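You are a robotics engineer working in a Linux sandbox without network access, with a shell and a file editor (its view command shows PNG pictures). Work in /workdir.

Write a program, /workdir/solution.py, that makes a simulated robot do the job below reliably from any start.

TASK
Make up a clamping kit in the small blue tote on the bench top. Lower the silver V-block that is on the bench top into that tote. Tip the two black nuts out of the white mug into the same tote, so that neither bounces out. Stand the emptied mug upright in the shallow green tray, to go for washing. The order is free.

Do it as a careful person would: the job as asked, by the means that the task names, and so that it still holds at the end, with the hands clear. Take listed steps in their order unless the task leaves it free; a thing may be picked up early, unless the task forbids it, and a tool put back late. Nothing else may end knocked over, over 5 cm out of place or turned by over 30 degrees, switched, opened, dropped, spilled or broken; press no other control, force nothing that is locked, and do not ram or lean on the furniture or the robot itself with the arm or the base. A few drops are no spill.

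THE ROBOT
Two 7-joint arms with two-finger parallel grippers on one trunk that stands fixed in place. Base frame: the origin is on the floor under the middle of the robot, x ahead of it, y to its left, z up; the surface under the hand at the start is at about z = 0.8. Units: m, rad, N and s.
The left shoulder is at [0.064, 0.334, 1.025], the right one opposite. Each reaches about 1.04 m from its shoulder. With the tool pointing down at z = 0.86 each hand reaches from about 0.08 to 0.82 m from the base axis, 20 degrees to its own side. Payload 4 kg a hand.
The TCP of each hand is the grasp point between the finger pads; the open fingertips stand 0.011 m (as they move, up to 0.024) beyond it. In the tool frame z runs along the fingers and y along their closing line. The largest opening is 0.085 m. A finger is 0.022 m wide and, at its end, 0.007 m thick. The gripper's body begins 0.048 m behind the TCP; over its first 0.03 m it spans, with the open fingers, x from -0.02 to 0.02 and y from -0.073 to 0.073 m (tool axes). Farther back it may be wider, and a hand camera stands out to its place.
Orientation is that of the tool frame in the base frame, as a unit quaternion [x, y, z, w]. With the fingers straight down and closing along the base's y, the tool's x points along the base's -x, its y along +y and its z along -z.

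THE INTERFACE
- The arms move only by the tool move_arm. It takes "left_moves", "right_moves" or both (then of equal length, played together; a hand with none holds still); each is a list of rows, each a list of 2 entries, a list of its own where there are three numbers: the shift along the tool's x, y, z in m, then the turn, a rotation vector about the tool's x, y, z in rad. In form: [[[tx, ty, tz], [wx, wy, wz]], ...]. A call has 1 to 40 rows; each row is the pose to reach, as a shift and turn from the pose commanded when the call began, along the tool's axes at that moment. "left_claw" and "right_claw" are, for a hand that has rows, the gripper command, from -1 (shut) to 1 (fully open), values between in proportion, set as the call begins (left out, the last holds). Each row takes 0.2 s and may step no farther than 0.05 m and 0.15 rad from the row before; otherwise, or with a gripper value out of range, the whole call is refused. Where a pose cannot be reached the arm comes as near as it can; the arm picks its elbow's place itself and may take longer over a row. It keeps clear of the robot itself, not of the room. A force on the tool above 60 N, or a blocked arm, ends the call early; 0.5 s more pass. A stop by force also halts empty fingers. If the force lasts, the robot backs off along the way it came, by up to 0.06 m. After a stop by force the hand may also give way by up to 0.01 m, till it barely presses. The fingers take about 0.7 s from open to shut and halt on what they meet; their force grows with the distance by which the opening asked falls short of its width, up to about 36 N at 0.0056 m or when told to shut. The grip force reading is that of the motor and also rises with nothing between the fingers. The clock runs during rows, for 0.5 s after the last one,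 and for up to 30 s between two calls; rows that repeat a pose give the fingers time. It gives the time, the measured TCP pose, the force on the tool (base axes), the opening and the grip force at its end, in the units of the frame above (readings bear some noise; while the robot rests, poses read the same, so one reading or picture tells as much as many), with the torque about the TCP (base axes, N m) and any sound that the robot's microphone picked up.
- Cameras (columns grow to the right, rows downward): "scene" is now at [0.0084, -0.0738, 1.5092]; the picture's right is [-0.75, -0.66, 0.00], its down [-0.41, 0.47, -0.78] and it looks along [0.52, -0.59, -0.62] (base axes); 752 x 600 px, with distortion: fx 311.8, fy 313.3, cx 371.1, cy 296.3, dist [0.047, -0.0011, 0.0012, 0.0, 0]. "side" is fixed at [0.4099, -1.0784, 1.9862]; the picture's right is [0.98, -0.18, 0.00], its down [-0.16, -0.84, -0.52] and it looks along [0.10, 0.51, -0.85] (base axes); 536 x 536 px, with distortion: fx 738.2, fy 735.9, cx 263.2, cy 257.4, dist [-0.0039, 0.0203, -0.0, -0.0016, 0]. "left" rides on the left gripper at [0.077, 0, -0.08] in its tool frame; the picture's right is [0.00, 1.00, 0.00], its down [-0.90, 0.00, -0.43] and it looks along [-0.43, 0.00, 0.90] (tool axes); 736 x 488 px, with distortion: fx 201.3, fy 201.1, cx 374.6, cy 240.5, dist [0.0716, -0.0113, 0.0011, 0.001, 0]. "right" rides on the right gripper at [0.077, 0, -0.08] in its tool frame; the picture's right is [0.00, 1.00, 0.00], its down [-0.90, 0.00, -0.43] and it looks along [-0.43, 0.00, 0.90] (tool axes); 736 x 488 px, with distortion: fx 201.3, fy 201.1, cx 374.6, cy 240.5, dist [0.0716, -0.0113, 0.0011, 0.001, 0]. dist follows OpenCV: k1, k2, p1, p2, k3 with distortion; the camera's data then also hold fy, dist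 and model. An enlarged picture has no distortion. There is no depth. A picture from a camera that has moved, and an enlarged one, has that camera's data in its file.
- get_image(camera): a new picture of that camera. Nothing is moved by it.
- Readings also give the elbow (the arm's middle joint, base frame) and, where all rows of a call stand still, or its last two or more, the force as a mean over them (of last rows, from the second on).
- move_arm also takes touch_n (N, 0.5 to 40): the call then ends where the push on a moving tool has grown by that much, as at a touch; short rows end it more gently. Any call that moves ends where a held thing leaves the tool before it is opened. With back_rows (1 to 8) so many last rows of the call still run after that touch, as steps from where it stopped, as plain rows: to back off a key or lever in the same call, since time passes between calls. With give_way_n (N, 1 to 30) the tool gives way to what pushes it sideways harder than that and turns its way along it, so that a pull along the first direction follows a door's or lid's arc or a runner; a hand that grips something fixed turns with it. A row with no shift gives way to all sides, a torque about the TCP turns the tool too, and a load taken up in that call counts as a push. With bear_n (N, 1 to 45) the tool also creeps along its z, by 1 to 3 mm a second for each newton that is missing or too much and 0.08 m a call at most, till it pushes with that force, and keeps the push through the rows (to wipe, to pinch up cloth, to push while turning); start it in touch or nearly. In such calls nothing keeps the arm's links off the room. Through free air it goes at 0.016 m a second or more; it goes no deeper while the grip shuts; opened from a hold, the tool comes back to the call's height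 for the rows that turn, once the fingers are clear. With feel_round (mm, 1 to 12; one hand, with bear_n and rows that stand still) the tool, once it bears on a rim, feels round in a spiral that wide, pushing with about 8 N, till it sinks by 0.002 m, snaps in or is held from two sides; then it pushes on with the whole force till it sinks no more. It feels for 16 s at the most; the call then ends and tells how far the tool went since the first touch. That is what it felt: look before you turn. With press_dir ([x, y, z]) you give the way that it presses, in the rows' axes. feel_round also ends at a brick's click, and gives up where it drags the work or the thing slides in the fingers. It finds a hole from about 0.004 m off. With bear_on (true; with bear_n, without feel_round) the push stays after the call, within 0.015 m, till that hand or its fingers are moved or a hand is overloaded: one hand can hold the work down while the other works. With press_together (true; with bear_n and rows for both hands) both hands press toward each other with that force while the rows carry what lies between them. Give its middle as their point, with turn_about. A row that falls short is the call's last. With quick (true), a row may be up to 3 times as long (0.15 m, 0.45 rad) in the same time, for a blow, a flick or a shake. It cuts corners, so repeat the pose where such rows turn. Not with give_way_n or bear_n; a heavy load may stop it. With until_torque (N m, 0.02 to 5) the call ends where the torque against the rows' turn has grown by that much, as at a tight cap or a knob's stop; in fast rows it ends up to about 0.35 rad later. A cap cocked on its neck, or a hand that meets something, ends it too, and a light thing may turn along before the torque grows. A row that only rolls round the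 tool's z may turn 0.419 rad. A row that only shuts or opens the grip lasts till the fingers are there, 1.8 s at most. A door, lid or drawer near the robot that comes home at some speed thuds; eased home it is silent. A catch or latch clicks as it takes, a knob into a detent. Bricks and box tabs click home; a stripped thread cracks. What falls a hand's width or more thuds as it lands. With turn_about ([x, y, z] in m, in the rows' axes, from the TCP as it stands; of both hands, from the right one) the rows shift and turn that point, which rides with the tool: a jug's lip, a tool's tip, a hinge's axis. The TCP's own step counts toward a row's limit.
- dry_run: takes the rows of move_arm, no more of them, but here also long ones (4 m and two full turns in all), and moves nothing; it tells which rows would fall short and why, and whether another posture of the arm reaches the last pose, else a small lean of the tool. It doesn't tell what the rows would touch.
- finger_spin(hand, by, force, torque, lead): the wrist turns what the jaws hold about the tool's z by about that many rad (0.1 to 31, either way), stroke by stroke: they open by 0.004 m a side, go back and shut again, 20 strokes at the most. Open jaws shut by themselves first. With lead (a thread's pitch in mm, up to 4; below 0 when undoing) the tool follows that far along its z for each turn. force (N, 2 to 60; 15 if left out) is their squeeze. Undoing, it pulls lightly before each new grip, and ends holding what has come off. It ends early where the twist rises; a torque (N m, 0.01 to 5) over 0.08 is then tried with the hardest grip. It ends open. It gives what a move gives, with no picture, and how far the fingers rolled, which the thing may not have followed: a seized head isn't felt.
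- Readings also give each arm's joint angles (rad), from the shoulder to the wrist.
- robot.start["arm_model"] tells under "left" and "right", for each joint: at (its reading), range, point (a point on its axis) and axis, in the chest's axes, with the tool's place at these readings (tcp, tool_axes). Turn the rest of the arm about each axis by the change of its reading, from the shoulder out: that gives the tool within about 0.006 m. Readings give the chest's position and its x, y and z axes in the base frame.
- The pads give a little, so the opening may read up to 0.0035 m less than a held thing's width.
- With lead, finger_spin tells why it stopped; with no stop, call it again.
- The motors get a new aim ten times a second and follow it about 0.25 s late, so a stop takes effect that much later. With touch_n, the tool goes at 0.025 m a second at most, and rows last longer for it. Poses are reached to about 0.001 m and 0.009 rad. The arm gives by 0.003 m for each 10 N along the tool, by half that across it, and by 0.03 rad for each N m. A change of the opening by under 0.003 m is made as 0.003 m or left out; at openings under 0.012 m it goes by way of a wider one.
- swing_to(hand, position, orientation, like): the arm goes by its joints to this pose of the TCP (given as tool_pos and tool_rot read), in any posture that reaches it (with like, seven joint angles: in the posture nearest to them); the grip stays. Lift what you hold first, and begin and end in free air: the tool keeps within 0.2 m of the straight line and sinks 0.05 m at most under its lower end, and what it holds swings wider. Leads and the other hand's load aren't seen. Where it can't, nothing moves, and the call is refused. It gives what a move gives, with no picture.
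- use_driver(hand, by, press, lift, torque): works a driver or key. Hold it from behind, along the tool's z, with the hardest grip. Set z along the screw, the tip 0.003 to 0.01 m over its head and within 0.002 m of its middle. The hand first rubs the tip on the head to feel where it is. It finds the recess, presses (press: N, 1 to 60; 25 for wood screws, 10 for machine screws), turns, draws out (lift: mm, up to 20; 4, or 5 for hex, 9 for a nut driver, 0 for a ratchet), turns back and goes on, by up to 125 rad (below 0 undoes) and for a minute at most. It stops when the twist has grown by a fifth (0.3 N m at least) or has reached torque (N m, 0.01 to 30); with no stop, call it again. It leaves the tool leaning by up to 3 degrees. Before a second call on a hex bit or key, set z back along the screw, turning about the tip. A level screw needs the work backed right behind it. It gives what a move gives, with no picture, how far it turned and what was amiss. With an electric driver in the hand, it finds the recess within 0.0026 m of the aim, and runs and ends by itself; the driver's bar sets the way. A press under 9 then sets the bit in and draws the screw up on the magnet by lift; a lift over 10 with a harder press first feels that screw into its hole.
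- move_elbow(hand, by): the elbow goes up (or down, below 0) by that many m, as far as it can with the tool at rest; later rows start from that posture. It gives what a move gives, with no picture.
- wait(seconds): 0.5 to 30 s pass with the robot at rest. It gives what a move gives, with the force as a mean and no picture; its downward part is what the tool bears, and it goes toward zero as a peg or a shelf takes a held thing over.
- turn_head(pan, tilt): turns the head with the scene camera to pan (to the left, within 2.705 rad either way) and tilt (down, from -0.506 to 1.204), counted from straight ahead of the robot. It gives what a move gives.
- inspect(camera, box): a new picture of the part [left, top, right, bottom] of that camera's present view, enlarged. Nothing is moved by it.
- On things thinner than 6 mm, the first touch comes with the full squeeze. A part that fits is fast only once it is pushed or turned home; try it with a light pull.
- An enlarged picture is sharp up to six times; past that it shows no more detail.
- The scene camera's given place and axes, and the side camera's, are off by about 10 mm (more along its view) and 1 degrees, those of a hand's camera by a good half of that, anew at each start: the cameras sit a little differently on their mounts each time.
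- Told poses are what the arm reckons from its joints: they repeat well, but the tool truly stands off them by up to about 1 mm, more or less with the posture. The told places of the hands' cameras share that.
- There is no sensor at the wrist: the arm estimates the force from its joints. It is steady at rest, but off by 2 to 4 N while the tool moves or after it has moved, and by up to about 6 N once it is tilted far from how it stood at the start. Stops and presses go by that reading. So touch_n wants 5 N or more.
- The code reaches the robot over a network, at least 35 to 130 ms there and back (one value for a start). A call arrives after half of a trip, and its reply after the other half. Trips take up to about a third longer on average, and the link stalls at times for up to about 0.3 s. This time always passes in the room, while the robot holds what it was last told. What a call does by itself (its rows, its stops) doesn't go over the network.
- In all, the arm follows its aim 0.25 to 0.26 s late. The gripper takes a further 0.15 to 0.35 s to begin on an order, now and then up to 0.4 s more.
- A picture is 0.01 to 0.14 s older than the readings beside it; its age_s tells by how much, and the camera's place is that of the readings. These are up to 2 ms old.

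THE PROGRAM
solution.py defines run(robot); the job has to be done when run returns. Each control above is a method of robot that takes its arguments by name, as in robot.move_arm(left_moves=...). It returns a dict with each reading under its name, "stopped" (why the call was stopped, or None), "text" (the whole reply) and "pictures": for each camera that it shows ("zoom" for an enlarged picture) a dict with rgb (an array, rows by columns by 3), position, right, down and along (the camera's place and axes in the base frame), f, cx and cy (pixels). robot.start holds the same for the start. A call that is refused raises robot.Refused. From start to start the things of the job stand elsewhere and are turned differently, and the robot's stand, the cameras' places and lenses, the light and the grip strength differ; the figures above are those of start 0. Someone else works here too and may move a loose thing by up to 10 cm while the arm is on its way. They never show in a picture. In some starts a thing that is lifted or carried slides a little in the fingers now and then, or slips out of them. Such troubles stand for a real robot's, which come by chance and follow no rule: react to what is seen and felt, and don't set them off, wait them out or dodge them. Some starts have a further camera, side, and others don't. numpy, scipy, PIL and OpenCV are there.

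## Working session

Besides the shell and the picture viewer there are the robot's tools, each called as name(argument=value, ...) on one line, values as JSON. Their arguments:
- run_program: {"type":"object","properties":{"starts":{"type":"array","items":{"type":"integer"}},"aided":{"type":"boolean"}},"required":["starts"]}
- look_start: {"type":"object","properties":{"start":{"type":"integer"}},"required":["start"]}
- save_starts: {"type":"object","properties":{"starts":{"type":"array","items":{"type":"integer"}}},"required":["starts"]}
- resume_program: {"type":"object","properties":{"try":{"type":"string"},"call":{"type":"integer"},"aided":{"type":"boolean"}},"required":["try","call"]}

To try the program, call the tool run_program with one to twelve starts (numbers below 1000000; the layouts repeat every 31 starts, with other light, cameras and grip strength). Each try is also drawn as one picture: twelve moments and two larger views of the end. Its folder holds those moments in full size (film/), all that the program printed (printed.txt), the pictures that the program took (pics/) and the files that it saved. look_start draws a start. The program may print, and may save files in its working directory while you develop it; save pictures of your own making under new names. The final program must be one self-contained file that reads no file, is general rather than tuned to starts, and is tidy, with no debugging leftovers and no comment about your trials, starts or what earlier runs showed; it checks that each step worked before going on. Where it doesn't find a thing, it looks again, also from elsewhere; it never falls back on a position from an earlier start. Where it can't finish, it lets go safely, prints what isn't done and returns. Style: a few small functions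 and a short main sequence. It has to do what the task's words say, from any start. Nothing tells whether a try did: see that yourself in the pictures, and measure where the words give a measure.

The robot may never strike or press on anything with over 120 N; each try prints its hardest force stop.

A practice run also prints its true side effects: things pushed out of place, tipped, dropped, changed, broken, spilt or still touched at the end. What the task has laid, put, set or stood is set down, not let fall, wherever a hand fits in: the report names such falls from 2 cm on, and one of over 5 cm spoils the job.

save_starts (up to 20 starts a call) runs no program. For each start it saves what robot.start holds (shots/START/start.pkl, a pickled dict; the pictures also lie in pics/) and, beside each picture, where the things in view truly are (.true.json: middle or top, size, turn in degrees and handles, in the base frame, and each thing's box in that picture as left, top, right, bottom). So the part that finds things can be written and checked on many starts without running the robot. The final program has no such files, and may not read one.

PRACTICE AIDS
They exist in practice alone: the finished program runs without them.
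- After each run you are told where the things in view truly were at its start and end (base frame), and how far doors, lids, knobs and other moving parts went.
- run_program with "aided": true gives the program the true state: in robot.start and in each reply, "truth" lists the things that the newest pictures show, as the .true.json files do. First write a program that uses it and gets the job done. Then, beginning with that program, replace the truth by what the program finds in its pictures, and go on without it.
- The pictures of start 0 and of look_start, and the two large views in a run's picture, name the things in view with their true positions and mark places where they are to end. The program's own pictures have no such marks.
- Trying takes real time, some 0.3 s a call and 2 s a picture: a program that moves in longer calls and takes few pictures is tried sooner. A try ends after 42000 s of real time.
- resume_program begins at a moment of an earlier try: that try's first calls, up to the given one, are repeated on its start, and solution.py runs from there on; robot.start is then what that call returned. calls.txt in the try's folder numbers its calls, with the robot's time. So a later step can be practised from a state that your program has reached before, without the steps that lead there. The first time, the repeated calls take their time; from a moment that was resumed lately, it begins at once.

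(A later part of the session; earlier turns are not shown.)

```bash
cd /workdir/dev && cat build.sh && wc -l parts/* && cat parts/10_head.py parts/20_see.py
```

```text
cd /workdir/dev; cat parts/10_head.py parts/20_see.py parts/30_plan.py parts/40_arm.py parts/50_job.py > final.py
if [ "$1" = final ]; then cp final.py ../solution.py; else cat final.py dev_tail.py > ../solution.py; fi
python -c "import runpy;runpy.run_path('../solution.py')" && wc -l ../solution.py
  111 parts/10_head.py
  271 parts/20_see.py
  287 parts/30_plan.py
  139 parts/40_arm.py
  409 parts/50_job.py
 1217 total
"""Make up the clamping kit: V-block into the blue tote, nuts tipped in after it, mug into the green tray.

The right hand does the work and its camera does the looking. Poses are 4 x 4 matrices in the base frame.
"""
import contextlib
import itertools
from collections import namedtuple

import cv2
import numpy as np
from scipy.optimize import least_squares
from scipy.spatial.transform import Rotation

BENCH = 0.8
SIZE = {"tote": np.array([0.200, 0.140, 0.100]), "tray": np.array([0.280, 0.200, 0.080]),
        "block": np.array([0.050, 0.044, 0.040]), "mug": np.array([0.078, 0.078, 0.095]),
        "nut": np.array([0.028, 0.028, 0.018])}
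BINS, LARGE = ("tote", "tray"), ("tote", "tray", "mug")
BIN_WALL, BIN_FLOOR = 0.009, 0.005
FLANGE = np.array([0.0105, 0.0105, -0.001])
MUG_R, MUG_H, HANDLE_OUT = 0.039, 0.095, 0.077
OPEN, OPENING = 0.085, {"block": 0.066, "mug": 0.085, "nut": 0.056}
HELD_WIDTH = {"block": (0.025, 0.056), "mug": (0.070, 0.082), "nut": (0.010, 0.036)}
SHOULDER, UPPER_ARM, FOREARM, HAND = np.array([0.062, -0.333, 1.025]), 0.421, 0.314, 0.310
LOAD = 0.5
UP = np.array([0.0, 0.0, 1.0])
rad = np.radians


class Trouble(Exception):
    """A step did not work; the message says how."""


class Slip(Trouble):
    """The held thing is no longer in the fingers."""


class Impasse(Trouble):
    """A whole search, for a thing or for a way, found nothing."""


# ---------------------------------------------------------------- poses

def shift(x=0.0, y=0.0, z=0.0):
    xyz = np.stack(np.broadcast_arrays(x, y, z), -1)
    pose = np.tile(np.eye(4), xyz.shape[:-1] + (1, 1))
    pose[..., :3, 3] = xyz
    return pose


def turn(axis, angle):
    i, j = {"x": (1, 2), "y": (2, 0), "z": (0, 1)}[axis]
    pose = np.tile(np.eye(4), np.shape(angle) + (1, 1))
    pose[..., i, i] = pose[..., j, j] = np.cos(angle)
    pose[..., j, i], pose[..., i, j] = np.sin(angle), -np.sin(angle)
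    return pose


def from_vector(six):
    pose = shift(*six[:3])
    pose[:3, :3] = Rotation.from_rotvec(six[3:]).as_matrix()
    return pose


def to_vector(pose):
    return np.r_[pose[:3, 3], Rotation.from_matrix(pose[:3, :3]).as_rotvec()]


def standing(x, y, yaw, z=BENCH):
    """Pose of a thing, whose origin is the middle of its foot."""
    return shift(x, y, z) @ turn("z", yaw)


def pointing(x, y, z, heading, lean):
    """Tool pose that leans from straight down toward the heading, with the camera on that side."""
    return shift(x, y, z) @ turn("z", heading) @ turn("y", -lean) @ turn("x", np.pi)


def apply(pose, points):
    return points @ np.swapaxes(pose[..., :3, :3], -1, -2) + pose[..., None, :3, 3]


inverse = np.linalg.inv


def unit(v):
    return v / (np.linalg.norm(v, axis=-1, keepdims=True) + 1e-12)


def wrap(angle):
    return (angle + np.pi) % (2 * np.pi) - np.pi


def yaw_of(pose):
    return np.arctan2(pose[..., 1, 0], pose[..., 0, 0])


def bearing(pose):
    """Direction from the shoulder to a pose."""
    return np.arctan2(pose[..., 1, 3] - SHOULDER[1], pose[..., 0, 3] - SHOULDER[0])


def grid(*axes):
    return [a.ravel() for a in np.meshgrid(*axes, indexing="ij")]


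def span(half, step):
    return np.arange(-round(half / step), round(half / step) + 1) * step


CAMERA = shift(0.077, 0, -0.08) @ turn("y", -rad(25.5)) @ turn("z", np.pi / 2)


# ---------------------------------------------------------------- seeing

def border(length, width, height, counts, x=0.0, y=0.0):
    """Rows of point and outward normal round a level rectangle; counts are those of a long and a short side."""
    along, across = np.linspace(-0.42, 0.42, counts[0]) * length, np.linspace(-0.3, 0.3, counts[1]) * width
    return np.array([[x + t, y + side * width / 2, height, 0, side, 0] for side in (-1, 1) for t in along]
                    + [[x + side * length / 2, y + t, height, side, 0, 0] for side in (-1, 1) for t in across])


def circle(radius, height, count, facing=1):
    angles = np.arange(count) * 2 * np.pi / count
    normals = np.c_[np.cos(angles), np.sin(angles), 0 * angles]
    return np.c_[radius * normals + height * UP, facing * normals]


def blue(colours):
    return colours[..., 2] - colours[..., :2].max(-1)


def green(colours):
    return colours[..., 1] - colours[..., ::2].max(-1)


def grey(colours):
    return colours[..., 3]


# Outward across a thing's outline the logarithm of its tone falls by the contrast or more.
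# The radius rounds its edge; a search for it steps by the cell and tries the turns.
# It is recognised where the share of its outline that lies on edges is as large as needed.
Shape = namedtuple("Shape", "outline tone contrast radius cell turns needed", defaults=[0.65])
HALF_TURN = rad(np.arange(0, 180, 6))
RIM = circle(MUG_R + 0.001, MUG_H - 0.001, 36)
LANDS = np.vstack([border(0.05, 0.004, 0.04, (6, 2), y=y) for y in (-0.02, 0.02)])
NOTCH = np.array([[0.02 * t, 0.018 * t * side, 0.05, 0.67, -0.74 * side, 0]
                  for t in np.linspace(0.3, 0.9, 5) for side in (-1, 1)])
PROFILE = np.vstack([border(0.04, 0.044, 0.05, (7, 7))[:-7], NOTCH])
BOW = np.array([[[0.069 + x, 0, z] for x in span(0.01, 0.002)] for z in (0.04, 0.048, 0.056)])
DISC = circle(0.018, MUG_H / 2, 12)[None, :, :3]
FLANKS = np.vstack([border(MUG_H, 2 * MUG_R, MUG_R, (8, 0)), border(MUG_H, 2 * MUG_R, 0.067, (0, 4))])
SHAPES = {
    "tote": Shape(border(*SIZE["tote"] + FLANGE, (14, 10)), blue, 0.2, 0, 0.007, HALF_TURN),
    "tray": Shape(border(*SIZE["tray"] + FLANGE, (14, 10)), green, 0.2, 0, 0.007, HALF_TURN),
    "wall": Shape(np.array([[0, y, 0, -1, 0, 0] for y in span(0.5, 0.025)]), grey, 0.3, 0, 0.01, rad(span(66, 3))),
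    "mug": Shape(RIM, grey, 0.2, 0.0015, 0.002, [0.0]),
    "handle": Shape(border(0.026, 0.013, 0.077, (6, 0), x=0.06), grey, 0.3, 0, 0.002, rad(span(180, 4))),
    "held mug": Shape(np.vstack([RIM, circle(0.034, 0.007, 36, facing=-1)]), grey, 0.2, 0.0015, 0.002, [0.0]),
    "fallen mug": Shape(FLANKS, grey, 0.2, MUG_R, 0.005, HALF_TURN, 0.72),
    "block": Shape(LANDS, grey, 0.15, 0, 0.002, HALF_TURN),
    "tumbled block": Shape(border(0.047, 0.042, 0.044, (8, 8)), grey, 0.15, 0, 0.004, HALF_TURN, 0.78),
    "upended block": Shape(PROFILE, grey, 0.15, 0, 0.003, rad(np.arange(0, 360, 8)), 0.75),
}
LOOKS = {"block": ("block", "upended block", "tumbled block"), "mug": ("mug", "fallen mug")}
GLOBE = unit(np.transpose(grid(*[span(1, 0.5)] * 3)))
DARK = 12


def pixels(lens, points):
    """Places in a picture of points in the camera's frame."""
    k1, k2, p1, p2, k3 = lens.get("dist", np.zeros(5))
    x, y = np.moveaxis(points[..., :2] / points[..., 2:].clip(1e-3), -1, 0)
    r2 = np.minimum(x * x + y * y, 5)
    bend = 1 + r2 * (k1 + r2 * (k2 + r2 * k3)) + 2 * (p1 * y + p2 * x).clip(-0.02, 0.02)
    return np.stack([lens["cx"] + lens["f"] * (x * bend + p2 * r2),
                     lens["cy"] + lens.get("fy", lens["f"]) * (y * bend + p1 * r2)], -1)


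class View:
    """A picture as red, green, blue and grey, in which whatever is coloured counts as dark grey."""

    def __init__(self, picture):
        self.lens, self.told = picture, np.eye(4)
        self.told[:3] = np.transpose([picture[key] for key in ("right", "down", "along", "position")])
        rgb = cv2.GaussianBlur(picture["rgb"].astype(np.float32), (0, 0), 0.6) + DARK
        self.colours = np.dstack([rgb, np.where(rgb.max(-1) < 1.45 * rgb.min(-1), rgb.min(-1), 2 * DARK)])

    def hide(self, centres, radii):
        """Blank out what lies behind some balls in the camera's frame."""
        hidden = np.zeros(self.colours.shape[:2], np.uint8)
        for centre, radius in zip(centres, radii):
            if centre[2] > radius + 0.012:
                rim = pixels(self.lens, centre + radius * GLOBE).clip(-3000, 3000)
                cv2.fillConvexPoly(hidden, cv2.convexHull(rim.astype(np.int32)), 1)
        self.colours[hidden > 0] = np.nan

    def sample(self, points):
        """Colours at a table of points in the camera's frame; NaN where they are hidden or out of view."""
        places = pixels(self.lens, points).clip(-9, 9999).astype(np.float32)
        return cv2.remap(self.colours, places, None, cv2.INTER_LINEAR, borderValue=[np.nan] * 4)


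def misses(shape, rows, rays, camera):
    """How far rays pass outside of these rows of an outline; camera is the camera's pose in the thing's frame."""
    origin, rays = camera[:3, 3] - rows[:, :3], rays @ camera[:3, :3].T
    start, outward = (origin * rows[:, 3:]).sum(1) + shape.radius, (rays * rows[:, 3:]).sum(1)
    return (origin[:, 2] * outward - start * rays[:, 2]) / np.hypot(outward, rays[:, 2]) - shape.radius


def ring(inner, outer):
    radii = np.hypot(*np.meshgrid(*[span(outer, 1)] * 2))
    return np.uint8((radii >= inner) & (radii <= outer + 0.4))


def through_mouth(points, camera):
    """Which points inside the mug can be seen from a place, all in the mug's frame."""
    mouth = points + (camera - points) * ((MUG_H - points[:, 2:]) / (camera[2] - points[:, 2:]))
    return np.hypot(*mouth[:, :2].T) < MUG_R - 0.007


class Eye:
    """Finds things by their outlines, and learns how the camera truly sits on the hand."""

    def __init__(self):
        self.mount = np.eye(4)

    def relative(self, view, pose):
        return inverse(view.told @ self.mount) @ pose

    def hide_hand(self, view, body):
        view.hide(apply(inverse(CAMERA @ self.mount), body[:, :3]), body[:, 3] + 0.002)
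        return view

    def scan(self, views, name, middle, half):
        """Scores and poses of matches for a thing's outline in a square about a point under it, the best first."""
        outline, tone, contrast, _, cell, turns, _ = SHAPES[name]
        count, pad = 2 * round(half / cell) + 1, round(np.hypot(*outline[:, :2].T).max() / cell) + 3
        steps = span((count // 2 + pad) * cell, cell)
        plane = np.dstack(np.meshgrid(steps, steps, 0, indexing="ij")) + middle
        heights = [outline[0, 2], 0] if name in BINS else [outline[0, 2]]
        maps = [np.min([tone(np.log(view.sample(apply(self.relative(view, shift(z=z)), plane)))) for z in heights], 0)
                for view in views]
        matches = []
        for yaw in turns:
            pairs = [apply(turn("z", yaw), outline[:, :3] / cell + d * outline[:, 3:])[:, :2] for d in (-1, 1.5)]
            total = 0
            for tones in maps:
                score = np.zeros((count, count), np.float32)
                for i, j, k, m in np.hstack(pairs).round().astype(int) + pad:
                    fall = tones[i:i + count, j:j + count] - tones[k:k + count, m:m + count]
                    score += np.fmin(np.fmax(fall, 0), 2 * contrast)
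                total += (score / (2 * contrast * len(outline))) ** 3
            i, j = np.unravel_index(total.argmax(), total.shape)
            matches.append((total[i, j] ** (1 / 3), shift(*plane[i + pad, j + pad]) @ turn("z", yaw)))
        return sorted(matches, key=lambda match: -match[0])

    def trace(self, view, name, pose, reach):
        """Look across a thing's outline; gives the rows in sight, those that show an edge, and rays to the edges."""
        shape, relative = SHAPES[name], self.relative(view, pose)
        points, normals, camera = shape.outline[:, :3], shape.outline[:, 3:], inverse(relative)[:3, 3]
        step = max(np.median(apply(relative, points)[:, 2]) / view.lens["f"] / 3, reach / 30)
        offsets, outward = span(reach + 4 * step, step), ((camera - points) * normals).sum(1)
        normals = normals * np.hypot(1, outward / (camera - points)[:, 2]).clip(1, 3)[:, None]
        colours = view.sample(apply(relative, points[:, None] + offsets[:, None] * normals[:, None]))
        seen = np.isfinite(colours).all((1, 2)) & ((outward < 0) | (name not in BINS))
        if name == "held mug":
            seen[len(RIM):] &= through_mouth(points[len(RIM):], camera)
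        tones = np.nan_to_num([shape.tone(np.log(colours)), shape.tone(colours)])
        ratio, fall = tones[..., :-8] - tones[..., 8:]
        fall *= abs(np.arange(fall.shape[1]) - ratio.argmax(1)[:, None]) < 7
        weight = (fall - 0.7 * fall.max(1, keepdims=True)).clip(1e-9)
        edges = points + (weight @ offsets[4:-4] / weight.sum(1))[:, None] * normals
        return seen, seen & (ratio.max(1) > shape.contrast), apply(relative, edges)

    def fit(self, views, poses, reaches, freedom=np.eye(6)[[0, 1, 5]], calibrate=False):
        """Move the outlines of things, and if asked the camera's mount, onto the edges seen.

        The rows of freedom are the three shifts and turns that a thing can make.
        """
        def unpack(x):
            moves = x[:3 * len(poses)].reshape(-1, 3) @ freedom
            return ({name: pose @ from_vector(move) for (name, pose), move in zip(poses.items(), moves)},
                    from_vector(x[-6:]) if calibrate else self.mount)

        def errors(x):
            places, mount = unpack(x)
            return np.concatenate([x * prior] + [misses(SHAPES[name], rows, rays, inverse(places[name]) @ told @ mount)
                                                 for name, told, rows, rays in edges])

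        prior = np.array([0.03, 0.03, 0.002] * len(poses) + [0.15, 0.15, 0.05, 0.08, 0.08, 0.08] * calibrate)
        x = np.zeros(len(prior))
        for reach in reaches:
            edges = []
            for view, (name, pose) in itertools.product(views, unpack(x)[0].items()):
                _, found, rays = self.trace(view, name, pose, reach)
                edges.append((name, view.told, SHAPES[name].outline[found], rays[found]))
            x = least_squares(errors, x, loss="cauchy", f_scale=reach / 5, x_scale=0.01).x
            self.mount = unpack(x)[1]
        return unpack(x)[0]

    def refit(self, view, name, pose, **options):
        """A thing's pose fitted to one view, and the shares of its outline that are in sight and that lie on edges."""
        shape = SHAPES[name]
        pose = self.fit([view], {name: pose}, shape.cell * np.array([4, 2, 1]), **options)[name]
        seen, found, rays = self.trace(view, name, pose, shape.cell + 0.001)
        off = abs(misses(shape, shape.outline, rays, inverse(self.relative(view, pose))))
        return pose, seen.mean(), (found & (off < (0.008 if name in BINS else shape.cell / 2 + 0.0005))).mean()

    def recognise(self, view, name, guesses):
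        """The pose, fitted from one of two guesses, that the view bears out, or None; the first guess is favoured."""
        first, second = (self.refit(view, name, pose) for pose in guesses)
        pose, seen, backed = second if second[2] > first[2] + 0.08 else first
        return pose if backed > SHAPES[name].needed * max(seen, 0.55) else None

    def is_gone(self, view, name, pose):
        """Whether the view shows that a thing is not at this place."""
        seen, found, _ = self.trace(view, name, pose, 0.008)
        above = view.told[2, 3] > BENCH + SHAPES[name].outline[0, 2] + 0.03
        return above and seen.sum() >= 8 and found.sum() < 0.55 * seen.sum()

    def held_mug(self, view, tool, grip):
        """How the mug sits in the fingers now: it can slide between them and swivel about their closing line."""
        axis = grip[1, :3]
        freedom = np.array([[*np.cross(axis, UP), 0, 0, 0], [*UP, 0, 0, 0], [0, 0, 0, *axis]])
        fits = [self.refit(view, "held mug", tool @ turn("y", swivel) @ grip @ shift(z=-slide), freedom=freedom)
                for swivel, slide in zip(*grid(rad(np.arange(-20, 61, 10)), np.arange(5) * 0.014))]
        pose, seen, backed = max(fits, key=lambda fit: 2 * fit[2] - fit[1])
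        return inverse(tool) @ pose if backed > 0.6 * seen else grip

    def fallen_mug(self, top, sides, place):
        """Pose of the mug in the frame of the place where it lies: the handle is bright, the mouth dim."""
        def greys(view, lie, points):
            return view.sample(apply(self.relative(view, place @ lie), points))[..., 3]

        def score(lie):
            signs = [greys(top, lie, BOW).max(1).min() / greys(top, lie, DISC).mean()]
            for view in sides:
                beyond = inverse(self.relative(view, place @ lie))[2, 3] - MUG_H / 2
                end = greys(view, lie, DISC + np.sign(beyond) * MUG_H / 2 * UP).max() / greys(view, lie, DISC).mean()
                signs.append(np.sign(beyond) * (abs(beyond) > 0.09) * (0.75 - end))
            return np.nansum(signs)

        flip, roll = grid([0, np.pi], rad([-65, 65]))
        return max(turn("z", flip) @ shift(-MUG_H / 2, 0, MUG_R) @ turn("y", np.pi / 2) @ turn("z", roll), key=score)

    def sees_nuts(self, view, mug):
        """Whether something black lies in the mug."""
        x, y = grid(*[span(0.028, 0.001)] * 2)
        inside, relative = np.c_[x, y, 0 * x + 0.016][np.hypot(x, y) < 0.028], self.relative(view, mug)
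        inside = inside[through_mouth(inside, inverse(relative)[:3, 3])]
        if len(inside) < 50:
            return False
        bottom, rim = (view.sample(apply(relative, points[None]))[..., :3].mean(-1) - DARK
                       for points in (inside, circle(MUG_R - 0.002, MUG_H, 24)[:, :3]))
        return np.nanpercentile(bottom, 4) < 0.065 * np.nanmedian(rim)

    def count_nuts(self, view, tote, block):
        """How many lumps of a nut's size, less blue than what is round them, lie beside the block in the tote."""
        relative, half = self.relative(view, tote), SIZE["tote"] / 2
        floor = np.dstack(np.meshgrid(*[span(side + 0.005, 0.001) for side in half[:2]], 0.015))
        rays = inverse(relative)[:3, 3] - floor
        sights = floor + np.linspace(-0.01, 0.035, 6)[:, None, None, None] * rays / rays[..., 2:]
        beside = distance("block", apply(inverse(block) @ tote, sights)).min(0) > 0.003
        colours = np.nan_to_num(view.sample(apply(relative, floor)), nan=50)
        tones = cv2.GaussianBlur(blue(colours) / np.sqrt(colours[..., 2]), (0, 0), 1.2)
        dull = tones < 0.6 * cv2.morphologyEx(tones, cv2.MORPH_CLOSE, ring(0, 21))
        inside = (abs(floor) < half - 0.01).all(-1)
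        lumps = cv2.morphologyEx(np.uint8(dull & inside & beside), cv2.MORPH_OPEN, ring(0, 4))
        return int((cv2.connectedComponentsWithStats(lumps)[2][1:, cv2.CC_STAT_AREA, None] > [110, 900]).sum())

    def spilt_nut(self, view, place, world):
        """Pose of a dark spot of a nut's size near a place, with a plain surface all round it, or None."""
        plane = np.dstack(np.meshgrid(*[span(0.24, 0.002)] * 2, 0.01)) + place[:3, 3]
        light = view.sample(apply(self.relative(view, shift()), plane))[..., :3].max(-1) - DARK + 4
        tones = cv2.GaussianBlur(np.log(np.nan_to_num(light, nan=255)), (0, 0), 1.5)
        dimmest, brightest = cv2.erode(tones, ring(11, 14), borderValue=0), cv2.dilate(tones, ring(11, 14))
        score = dimmest - 0.3 * (brightest - dimmest) - cv2.dilate(tones, ring(0, 4))
        for name in ("tote", "mug"):
            score[(abs(apply(inverse(world[name]), plane)) < SIZE[name] / 2 + 0.01).all(-1)] = 0
        return standing(*plane.reshape(-1, 3)[score.argmax(), :2], 0) if score.max() > 0.45 else None
```

```bash
cd /workdir/dev && cat parts/30_plan.py
```

```text
# ---------------------------------------------------------------- room to move

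def balls(radius, xs, ys, zs):
    x, y, z = grid(xs, ys, zs)
    return np.c_[x, y, z, np.full(len(x), radius)]


def hand_balls(width):
    """The hand at this opening as balls (x, y, z, radius) in the tool frame."""
    swing = np.arcsin((width / 2 - 0.0055) / 0.0575)
    knuckle = np.array([width / 2 + 0.0077, 0.0575 * np.cos(swing) - 0.077])
    outer = knuckle + [0.018, -0.0065]
    crank = np.array([0.031, -0.083]) + 0.032 * np.array([np.sin(swing + 0.99), np.cos(swing + 0.99)])
    pad = np.array([width / 2 + 0.007, knuckle[1]])
    links = [(pad + [0, 0.038], pad + [0, 0.011], 0.005, 4), ([0.013, -0.077], knuckle, 0.013, 6),
             (knuckle + [0.004, 0.003], outer, 0.007, 3), (outer, crank, 0.007, 6)]
    parts = [balls(0.007, [-half, half], [-y, y], [z])
             for first, last, half, count in links for y, z in np.linspace(first, last, count)]
    ring = np.arange(12) * np.pi / 6
    parts += [np.c_[0.029 * np.cos(ring), 0.029 * np.sin(ring), np.full((12, 2), [-0.111, 0.010])],
              balls(0.040, [0], [0], np.linspace(-0.135, -0.215, 4)), balls(0.050, [0], [0], [-0.25, -0.28, -0.31]),
              balls(0.015, [0], [-0.027, 0.027], [-0.085]), balls(0.008, [-0.012, 0.012], span(0.016, 0.008), [-0.056]),
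              balls(0.006, [-0.051], [-0.012, 0, 0.012], [-0.086, -0.096, -0.106, -0.116]),
              balls(0.006, [-0.036], [-0.012, 0, 0.012], [-0.086]),
              balls(0.021, [0.079], [0], [-0.1]), balls(0.013, [0.055], [0], [-0.118]),
              balls(0.020, [0.055], [-0.035, 0, 0.035], [-0.152])]
    return np.vstack(parts)


def thing_balls(name):
    if name != "mug":
        length, width, height = SIZE[name] - 0.004
        return balls(0.003, span(length / 2, length / 4), span(width / 2, width / 4), [0.002, height + 0.002])
    angle, z = grid(np.arange(16) * np.pi / 8, np.linspace(0.005, MUG_H - 0.005, 6))
    body = np.c_[0.033 * np.cos(angle), 0.033 * np.sin(angle), z, np.full(len(z), 0.007)]
    return np.vstack([body, balls(0.008, [0.052, HANDLE_OUT - 0.007], [0], np.linspace(0.03, 0.08, 4))])


def loaded_hand(width, name, grip):
    """Hand and held thing as balls; grip is the thing's pose in the tool frame."""
    load = thing_balls(name)
    return np.vstack([hand_balls(width), np.c_[apply(grip, load[:, :3]), load[:, 3]]])


def outside(*excess):
    """Signed distance to a solid, from how far a point lies beyond each of its bounds."""
    return np.sqrt(sum(np.maximum(e, 0) ** 2 for e in excess)) + np.minimum(np.maximum.reduce(excess), 0)


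def distance(name, points):
    """Signed distance from points, in a thing's own frame, to that thing."""
    x, y, z = np.moveaxis(points, -1, 0)
    if name == "bench":
        return z
    if name == "wall":
        return np.where(z > 0.28, -0.015, 0.025) - x
    if name == "handle":
        return outside(abs(x - 0.056) - 0.021, abs(y) - 0.008, z - 0.089)
    if name == "mug":
        return np.minimum(outside(np.hypot(x, y) - MUG_R, z - MUG_H), distance("handle", points))
    length, width, height = SIZE[name]
    if name not in BINS:
        return outside(abs(x) - length / 2, abs(y) - width / 2, z - height)
    ring = abs(outside(abs(x) - (length - BIN_WALL) / 2, abs(y) - (width - BIN_WALL) / 2)) - BIN_WALL / 2
    return outside(ring, z - height)


def clearance(poses, body, obstacles):
    """Least gap between the balls of a body and the obstacles, for each tool pose."""
    flat = poses.reshape(-1, 4, 4)
    gaps = np.full(len(flat), np.inf)
    for first in range(0, len(flat), 2000):
        part = slice(first, first + 2000)
        for name, place in obstacles.items():
            points = apply((inverse(place) @ flat[part]).astype(np.float32), body[:, :3].astype(np.float32))
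            gaps[part] = np.minimum(gaps[part], (distance(name, points) - body[:, 3]).min(-1))
    return gaps.reshape(poses.shape[:-2])


def strain(poses, load=LOAD):
    """How near to the limits of its joints and shoulder motor the arm must go: 0 at ease, 1 and more beyond them."""
    across, along = poses[..., :3, 1], poses[..., :3, 2]
    wrist = poses[..., :3, 3] - HAND * along - SHOULDER
    length = np.linalg.norm(wrist, axis=-1, keepdims=True)
    line = wrist / length
    ahead = (UPPER_ARM ** 2 - FOREARM ** 2 + length ** 2) / (2 * length)
    aside = np.sqrt(np.maximum(UPPER_ARM ** 2 - ahead ** 2, 1e-4))
    side = unit(np.cross(UP, line))
    best = np.inf
    for swivel in span(0.8, 0.4):
        elbow = ahead * line + aside * (np.cos(swivel) * np.cross(line, side) + np.sin(swivel) * side)
        forearm = unit(wrist - elbow)
        bend = np.arccos(np.clip((forearm * along).sum(-1), -1, 1))
        roll = np.arccos(np.clip(-(unit(np.cross(forearm, along)) * across).sum(-1), -1, 1))
        best = np.minimum(best, np.maximum((bend - 1.7) / 0.3, (roll - 2.2) / 0.8).clip(0) + 0.2 * abs(swivel))
    elbow, kg = ahead * line + aside * np.cross(line, side), np.asarray(load)[..., None]
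    lever = (5.02 + kg) * elbow + (3.04 + kg) * (wrist - elbow) + (1.07 + kg) * HAND * along
    moment = 9.81 * (lever * unit(elbow * [1, 1, 0])).sum(-1)
    reach = length[..., 0]
    return np.maximum.reduce([best, (reach - 0.70) / 0.033, (0.33 - reach) / 0.07, (moment - 31.0) / 2.4])


def others(world, *names):
    return {name: place for name, place in world.items() if name not in names}


def angle_between(a, b):
    return np.arccos((((a[..., :3, :3] * b[..., :3, :3]).sum((-1, -2)) - 1) / 2).clip(-1, 1))


def is_near(a, b, reach, angle):
    return np.linalg.norm((a - b)[:3, 3]) < reach and angle_between(a, b) < angle


def between(a, b, step, swing):
    """Poses that lead evenly from a to b."""
    move, spin = b[:3, 3] - a[:3, 3], to_vector(inverse(a) @ b)[3:]
    count = int(max(np.linalg.norm(move) / step, np.linalg.norm(spin) / swing)) + 1
    return [shift(*move * t) @ a @ from_vector(np.r_[0, 0, 0, spin * t]) for t in np.arange(1, count + 1) / count]


def filled(start, keys, step, swing):
    return np.array([p for a, b in zip([start, *keys], keys) for p in between(a, b, step, swing)])


def plans(build, bounds, body, obstacles, tries=8, load=LOAD):
    """Yield tool paths that are free and in reach, the best first and each turned unlike those before it.

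    build turns columns of free parameters, drawn within bounds, into paths and their costs.
    """
    random, (low, high), given = np.random.default_rng(0), np.array(bounds).T, []
    for _ in range(tries):
        choices = random.uniform(low, high, (8000, len(low)))
        for spread in (0.12, 0.08, 0.06, 0.04, 0.03, 0.02, 0.01, 0.0):
            paths, cost = build(*choices.T)
            effort = strain(paths, load).max(-1)
            cost = cost + effort.clip(0, 1) ** 2 + 20 * (effort - 0.9).clip(0)
            cost += sum(30 * (angle_between(paths[:, -1], end) < 0.3) for end in given)
            near = np.argsort(cost)[:1200]
            gap = clearance(paths[near], body, obstacles).min(-1)
            order = np.argsort(cost[near] + 4 * (1 - gap / 0.016).clip(0) ** 2)[:50]
            best, elite = near[order[0]], choices[near[order]]
            drift = spread * (high - low) * random.normal(size=(20, *elite.shape))
            choices = np.vstack([elite, *np.clip(elite + drift * (random.random(drift.shape) < 0.6), low, high)])
        given.append(paths[best, -1])
        if effort[best] < 1 and gap[order[0]] > -0.002:
            yield paths[best]


def from_above(poses, rises, backs):
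    """Paths that come down to each pose from above, and from behind by backs for each metre of height."""
    back = (unit(poses[:, :3, 0] * [1, 1, 0]) * backs[:, None])[:, None] * rises[:, None]
    return shift(-back[..., 0], -back[..., 1], rises) @ poses[:, None]


# ---------------------------------------------------------------- plans

def block_grasps(world):
    block, tote = world["block"], world["tote"]
    leans = rad(np.arange(0, 36, 5))
    short = strain(pointing(tote[0, 3], tote[1, 3], BENCH + 0.1, bearing(tote), leans)) > 0.7
    fitting = rad(5) * short.sum()

    def build(quarter, skew, lean, side, height, ahead, back):
        heading = yaw_of(block) + np.floor(quarter) * np.pi / 2
        poses = standing(block[0, 3], block[1, 3], heading + skew, block[2, 3] + height)
        poses = poses @ turn("x", side) @ pointing(ahead - 0.008 * np.sin(lean), 0, 0, 0, lean)
        cost = (2 * abs(lean - fitting) + 0.1 * abs(wrap(heading - bearing(block))) + 3 * abs(skew) + 5 * abs(side)
                + 60 * abs(height - 0.032) + 60 * abs(ahead) + 0.5 * back)
        paths = from_above(poses, np.array([0.125, 0.09, 0.06, 0.04, 0.02, 0]), back)
        return paths, cost + strain(paths[:, -2]).clip(0.5, 1.5)

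    bounds = [(0, 3.999), (-0.25, 0.25), (0, rad(62)), (-0.2, 0.2), (0.031, 0.038), (-0.008, 0.008), (0, 0.6)]
    return plans(build, bounds, hand_balls(OPENING["block"]), others(world, "block"), load=0)


def lift(world, pose, body):
    """A path that raises a held thing over the bins, after sliding it nearer if the arm can't bear it so far out."""
    rises = np.array([0, 0.001, 0.002, 0.003, 0.004, 0.02, 0.04, 0.06, 0.09, 0.125])

    def build(direction, slide, drift):
        way = slide.clip(0)[:, None] * (rises / 0.004).clip(0, 1) + drift[:, None] * rises
        paths = shift(way * np.cos(direction)[:, None], way * np.sin(direction)[:, None], rises) @ pose
        return paths, 30 * slide.clip(0) + 0.5 * drift

    found = plans(build, [(0, 2 * np.pi), (-0.15, 0.15), (0, 0.6)], body, world, tries=1, load=LOAD * (rises > 0.01))
    return next(found, shift(z=rises) @ pose)[4:]


def lowerings(world, name, target, grip, width, spot_cost, slack):
    """Paths that lower the held thing to the floor of a bin, out of level by slack times 35 degrees at most."""
    hinge = np.arctan2(*inverse(grip)[1::-1, 1]) + np.pi / 2
    length, breadth, depth = SIZE[target]
    corners = balls(0, [-0.025, 0.025], [-0.022, 0.022], [0])[:, :3]

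    def build(x, y, heading, tip, side, back):
        tilt = turn("x", side * slack) @ turn("y", tip * slack) @ turn("z", -hinge)
        foot = BIN_FLOOR - apply(tilt, corners)[..., 2].min(-1)
        yaw = heading + bearing(world[target]) - yaw_of(world[target])
        poses = world[target] @ standing(x, y, yaw, foot) @ tilt @ inverse(grip)
        cost = spot_cost(x, y) + 3 * abs(tip) + 5 * abs(side) + 0.1 * abs(heading) + 0.5 * back
        return from_above(poses, np.linspace(depth + 0.02, 0, 8), back), cost

    bounds = [(0.04 - length / 2, length / 2 - 0.04), (0.035 - breadth / 2, breadth / 2 - 0.035), (-2.2, 2.2),
              (-0.2, 0.6), (-0.22, 0.22), (0, 0.5)]
    return plans(build, bounds, loaded_hand(width, name, grip), others(world, name), load=np.linspace(LOAD, 0.15, 8))


def block_lowerings(world, grip, width):
    return lowerings(world, "block", "tote", grip, width + 0.006, lambda x, y: 0.6 - 12 * abs(x), slack=1)


def mug_lowerings(world, grip):
    return lowerings(world, "mug", "tray", grip, OPEN, lambda x, y: 4 * np.hypot(x, y), slack=0.3)


def mug_grasps(world, mug):
    """Paths to a slanted hold across the mug in this pose, as near to its middle as the palm and the room allow."""
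    def build(heading, lean):
        depth = np.interp(lean, rad([42, 60, 68, 69]), [0.028, 0.030, 0.035, 0.046])
        poses = mug @ standing(0, 0, heading + bearing(mug) - yaw_of(mug), MUG_H - depth)
        poses = poses @ pointing(-0.005 * np.sin(lean), 0, 0, 0, lean)
        back = np.array([0.08, 0.08, 0.06, 0.04, 0.02, 0])
        paths = shift(z=np.array([0.06, 0, 0, 0, 0, 0])) @ poses[:, None] @ shift(z=-back)
        return paths, 2 * abs(rad(69) - lean) + 0.3 * abs(heading) + 5 * abs(poses[:, 2, 1]) - 60 * depth

    obstacles = {**others(world, "mug"), "handle": mug, "bench": shift(z=BENCH)}
    return plans(build, [(-np.pi, np.pi), rad([42, 70])], hand_balls(OPEN), obstacles, tries=16, load=0)


def nut_paths(world, name, height, body):
    """Paths down to a height over a thing: to take a spilt nut, or to let it into the mug."""
    place = world[name]

    def build(heading, lean):
        poses = pointing(place[0, 3], place[1, 3], place[2, 3] + height, heading + bearing(place), lean)
        paths = from_above(poses @ shift(z=-0.017), np.array([0.11, 0.08, 0.05, 0.025, 0]), 0 * lean)
        return paths, 3 * lean + 0.1 * abs(heading)

    return plans(build, [(-np.pi, np.pi), (0, rad(40))], body, others(world, name), load=0)


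TILTS = rad([80, 90, 98, 106, 114, 122, 130])


def pourings(world, grip):
    """Paths that tip the held mug about its lip, low over the free part of the tote.

    A mug held far above its centre of mass is tipped sideways, so that its weight can't swivel it in the fingers.
    """
    tote = world["tote"]
    far_side, overhang = np.arctan2(*inverse(grip)[1::-1, 2]), inverse(grip)[2, 3] - 0.033

    def build(x, y, heading, roll, height, rise):
        yaw = heading + np.pi + bearing(tote) - yaw_of(tote)
        flight = np.stack([np.c_[x + d * np.cos(yaw), y + d * np.sin(yaw), 0 * x + 0.03] for d in (0, 0.03, 0.06)])
        room = (SIZE["tote"][:2] / 2 - BIN_WALL - abs(flight[..., :2])).min((0, 2))
        apart = distance("block", apply(inverse(world["block"]) @ tote, flight[1:])).min(0)
        cost = 5 * (1 - room / 0.045).clip(0) ** 2 + (1 - apart / 0.03).clip(0, 1) + 50 * height + 5 * rise
        heights = SIZE["tote"][2] + height[:, None] + rise[:, None] * np.array([1, 1, 0.5, 0, 0, 0, 0])
        lips = tote @ standing(x[:, None], y[:, None], yaw[:, None], heights + 0.04 * (TILTS < rad(85)))
        in_mug = shift(-MUG_R, 0, -MUG_H) @ turn("z", roll - far_side) @ inverse(grip)
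        return lips @ turn("y", TILTS) @ in_mug[:, None], cost + 0.1 * abs(heading) + 110 * abs(overhang * np.cos(roll))

    bounds = [(-0.07, 0.07), (-0.04, 0.04), (-np.pi, np.pi), (-1.7, 1.7), (-0.03, 0.07), (0, 0.06)]
    return plans(build, bounds, loaded_hand(0.078, "mug", grip), others(world, "mug"), tries=14, load=0.4)


def lookouts(point, heading, slant, reach, lead, body, obstacles):
    """Yield poses from which the camera sees a point, as nearly as may be from this heading, slant and reach.

    The tool leans by lead more than the line of sight.
    """
    turned, lower, nearer = grid(span(1.5, 0.15), rad(np.arange(-16, 49, 8)), np.array([0, 0.04, 0.08, -0.05]))
    headings, slants = bearing(shift(*point)) + heading + turned, (slant + lower).clip(0, rad(62))
    sight = pointing(0, 0, 0, headings, slants)[:, :3, 2] * (reach - nearer)[:, None]
    poses = pointing(0, 0, 0, headings, slants + lead)
    poses[:, :3, 3] = point - sight - (poses @ CAMERA)[:, :3, 3]
    effort = strain(poses, load=0)
    cost = abs(turned) + 2 * abs(lower) + 6 * abs(nearer) + 2 * effort
    cost[(effort > 0.7) | (clearance(poses, body, obstacles) < 0.025)] = np.inf
    for _ in range(8):
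        best = np.argmin(cost)
        if cost[best] < np.inf:
            yield poses[best][None]
        cost[angle_between(poses, poses[best]) < 0.25] = np.inf
```

```bash
cd /workdir/dev && cat parts/40_arm.py
```

```text
# ---------------------------------------------------------------- the arm

HOME = pointing(0.39, -0.38, 1.17, 0, rad(40))
HOME_JOINTS = [0.0, -0.2, 0.0, 1.6, 0.0, 1.2, 0.0]
PARKED = pointing(0.27, 0.36, 1.2, 0, 0)
PARKED_JOINTS = [0.0, -0.1, 0.0, 1.6, 0.0, 1.6, 0.0]
STEP, SWING = 0.04, 0.13
AT_EASE, TOO_TIGHT = 0.15, -0.3


class Arm:
    """The right arm, its gripper and what that holds; grip is the held thing's pose in the tool frame."""

    def __init__(self, robot):
        self.robot, self.reading = robot, robot.start
        self.hold(None, None)
        model, chest = robot.start["arm_model"]["right"], np.array(robot.start["chest position"])
        self.points, self.axes = model["point"] + chest, unit(np.array(model["axis"]))
        self.zero, self.limits = np.array(model["at"]), np.array(model["range"]).T
        self.tool = shift(*model["tcp"] + chest)
        self.tool[:3, :3] = np.transpose(model["tool_axes"])

    @property
    def pose(self):
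        pose = shift(*self.reading["right_tool_pos"])
        pose[:3, :3] = Rotation.from_quat(self.reading["right_tool_rot"]).as_matrix()
        return pose

    @property
    def width(self):
        return self.reading["right_width"]

    def hold(self, name, grip):
        self.held, self.grip = name, grip
        self.body = loaded_hand(self.width, name, grip) if name else hand_balls(self.width)

    def links(self, joints):
        """Tool pose, joint places and joint axes at these joint angles."""
        spins = np.tile(np.eye(4), (7, 1, 1))
        spins[:, :3, :3] = Rotation.from_rotvec(self.axes * (joints - self.zero)[:, None]).as_matrix()
        chain = np.array(list(itertools.accumulate(shift(*self.points.T) @ spins @ shift(*-self.points.T), np.matmul)))
        points = apply(chain, self.points[:, None])[:, 0]
        return chain[-1] @ self.tool, points, np.einsum("nij,nj->ni", chain[:, :3, :3], self.axes)

    def ease(self, keys):
        """Least room that the joints, and the elbow over the bench, would keep on the way through these poses."""
        joints, room = np.array(self.reading["right_joint angles"]), []
        for pose in filled(self.pose, keys, 0.02, 0.06):
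            tool, points, axes = self.links(joints)
            jacobian = np.vstack([np.cross(axes, tool[:3, 3] - points).T, axes.T])
            miss = np.r_[pose[:3, 3] - tool[:3, 3], to_vector(pose @ inverse(tool))[3:]]
            joints = joints + jacobian.T @ np.linalg.solve(jacobian @ jacobian.T + 1e-4 * np.eye(6), miss)
            room.append(min(*joints - self.limits[0], *self.limits[1] - joints, 3 * (points[3, 2] - 1.08)))
        return min(room[len(room) // 4:])

    def rows(self, poses):
        return [to_vector(step).reshape(2, 3).tolist() for step in inverse(self.pose) @ poses]

    def can_follow(self, way, path):
        poses = filled(self.pose, way, STEP, SWING) if way else []
        poses = np.array([*poses[::len(poses) // 33 + 1], *path])
        try:
            return (self.ease([*way, *path]) > TOO_TIGHT
                    and "fall short" not in self.robot.dry_run(right_moves=self.rows(poses))["text"])
        except self.robot.Refused:
            return False

    def follow(self, keys, step=STEP, swing=SWING, **options):
        """Move through the poses; returns why the arm stopped early, or None."""
        poses = filled(self.pose, keys, step, swing)
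        for part in np.array_split(poses, len(poses) // 40 + 1):
            self.reading = self.robot.move_arm(right_moves=self.rows(part), **options)
            stopped = self.reading["stopped"] or ""
            if self.held and ("left the tool" in stopped or self.width < HELD_WIDTH[self.held][0]):
                raise Slip(f"the {self.held} slipped out of the fingers")
            if stopped or not is_near(self.pose, part[-1], 0.012, 0.06):
                return stopped or "it fell short"

    def go(self, keys, **options):
        stopped = self.follow(keys, **options)
        if stopped:
            raise Trouble(f"the arm stopped: {stopped}")

    def set_opening(self, width):
        claw = float(np.clip(2 * width / OPEN - 1, -1, 1))
        self.reading = self.robot.move_arm(right_moves=[[[0, 0, 0], [0, 0, 0]]] * 3, right_claw=claw)
        self.hold(None, None)

    def swing(self, hand, pose, like):
        quaternion = Rotation.from_matrix(pose[:3, :3]).as_quat().tolist()
        self.reading = self.robot.swing_to(hand=hand, position=pose[:3, 3].tolist(), orientation=quaternion, like=like)

    def unwind(self, obstacles):
        """Take up the home posture, since the joints drift away from it as the hand moves about."""
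        nearer = [shift(*share * (HOME - self.pose)[:3, 3]) @ self.pose[None] for share in (0.8, 0.5)]
        with contextlib.suppress(Impasse):
            self.approach([HOME[None], *nearer], obstacles)
        with contextlib.suppress(self.robot.Refused):
            self.swing("right", HOME, HOME_JOINTS)

    def ways(self, start, obstacles):
        """Yield key poses of free ways that spill nothing: straight, then by higher places where the wrist unwinds."""
        here, has_mug = self.pose, self.held == "mug"
        least = min(0.02, clearance(np.array([here, start]), self.body, obstacles).min() - 0.002)
        lean = np.arccos(-here[2, 2]) if has_mug else rad(30)
        ways = [[]]
        for rise, share in itertools.product((0.0, 0.06, 0.12), (0.5, 0.9)):
            via = shift(*(1 - share) * here[:3, 3] + share * start[:3, 3] + rise * UP)
            ways.append([pointing(*via[:3, 3], bearing(via), lean)])
        ways.append([pointing(0.5, -0.4, 1.1, 0, lean)])
        for way in ways:
            poses = filled(here, [*way, start], 0.02, 0.1)
            level = not has_mug or (poses @ self.grip)[:, 2, 2].min() > np.cos(TILTS[0] + 0.05)
            if level and clearance(poses, self.body, obstacles).min() > least:
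                yield [*way, start]

    def approach(self, paths, obstacles):
        """Go to the start of the first path that the arm can follow at ease, else of the easiest; returns the path."""
        def options():
            tight = []
            for path in paths:
                for way in self.ways(path[0], obstacles):
                    tight.append((self.ease([*way, *path]), way, path))
                    if tight[-1][0] > AT_EASE:
                        yield tight.pop()
            yield from sorted(tight, key=lambda option: -option[0])[:12]

        for _, way, path in options():
            if not self.can_follow(way, path[1:]):
                continue
            self.way_back = [*way[-2::-1], self.pose]
            stopped = self.follow(way)
            if not stopped and (len(path) == 1 or self.can_follow([], path[1:])):
                return path
            if self.reading["stopped"]:
                raise Trouble(f"the arm stopped: {stopped}")
            self.go(self.way_back)
        raise Impasse("found no way that the arm can reach")
```

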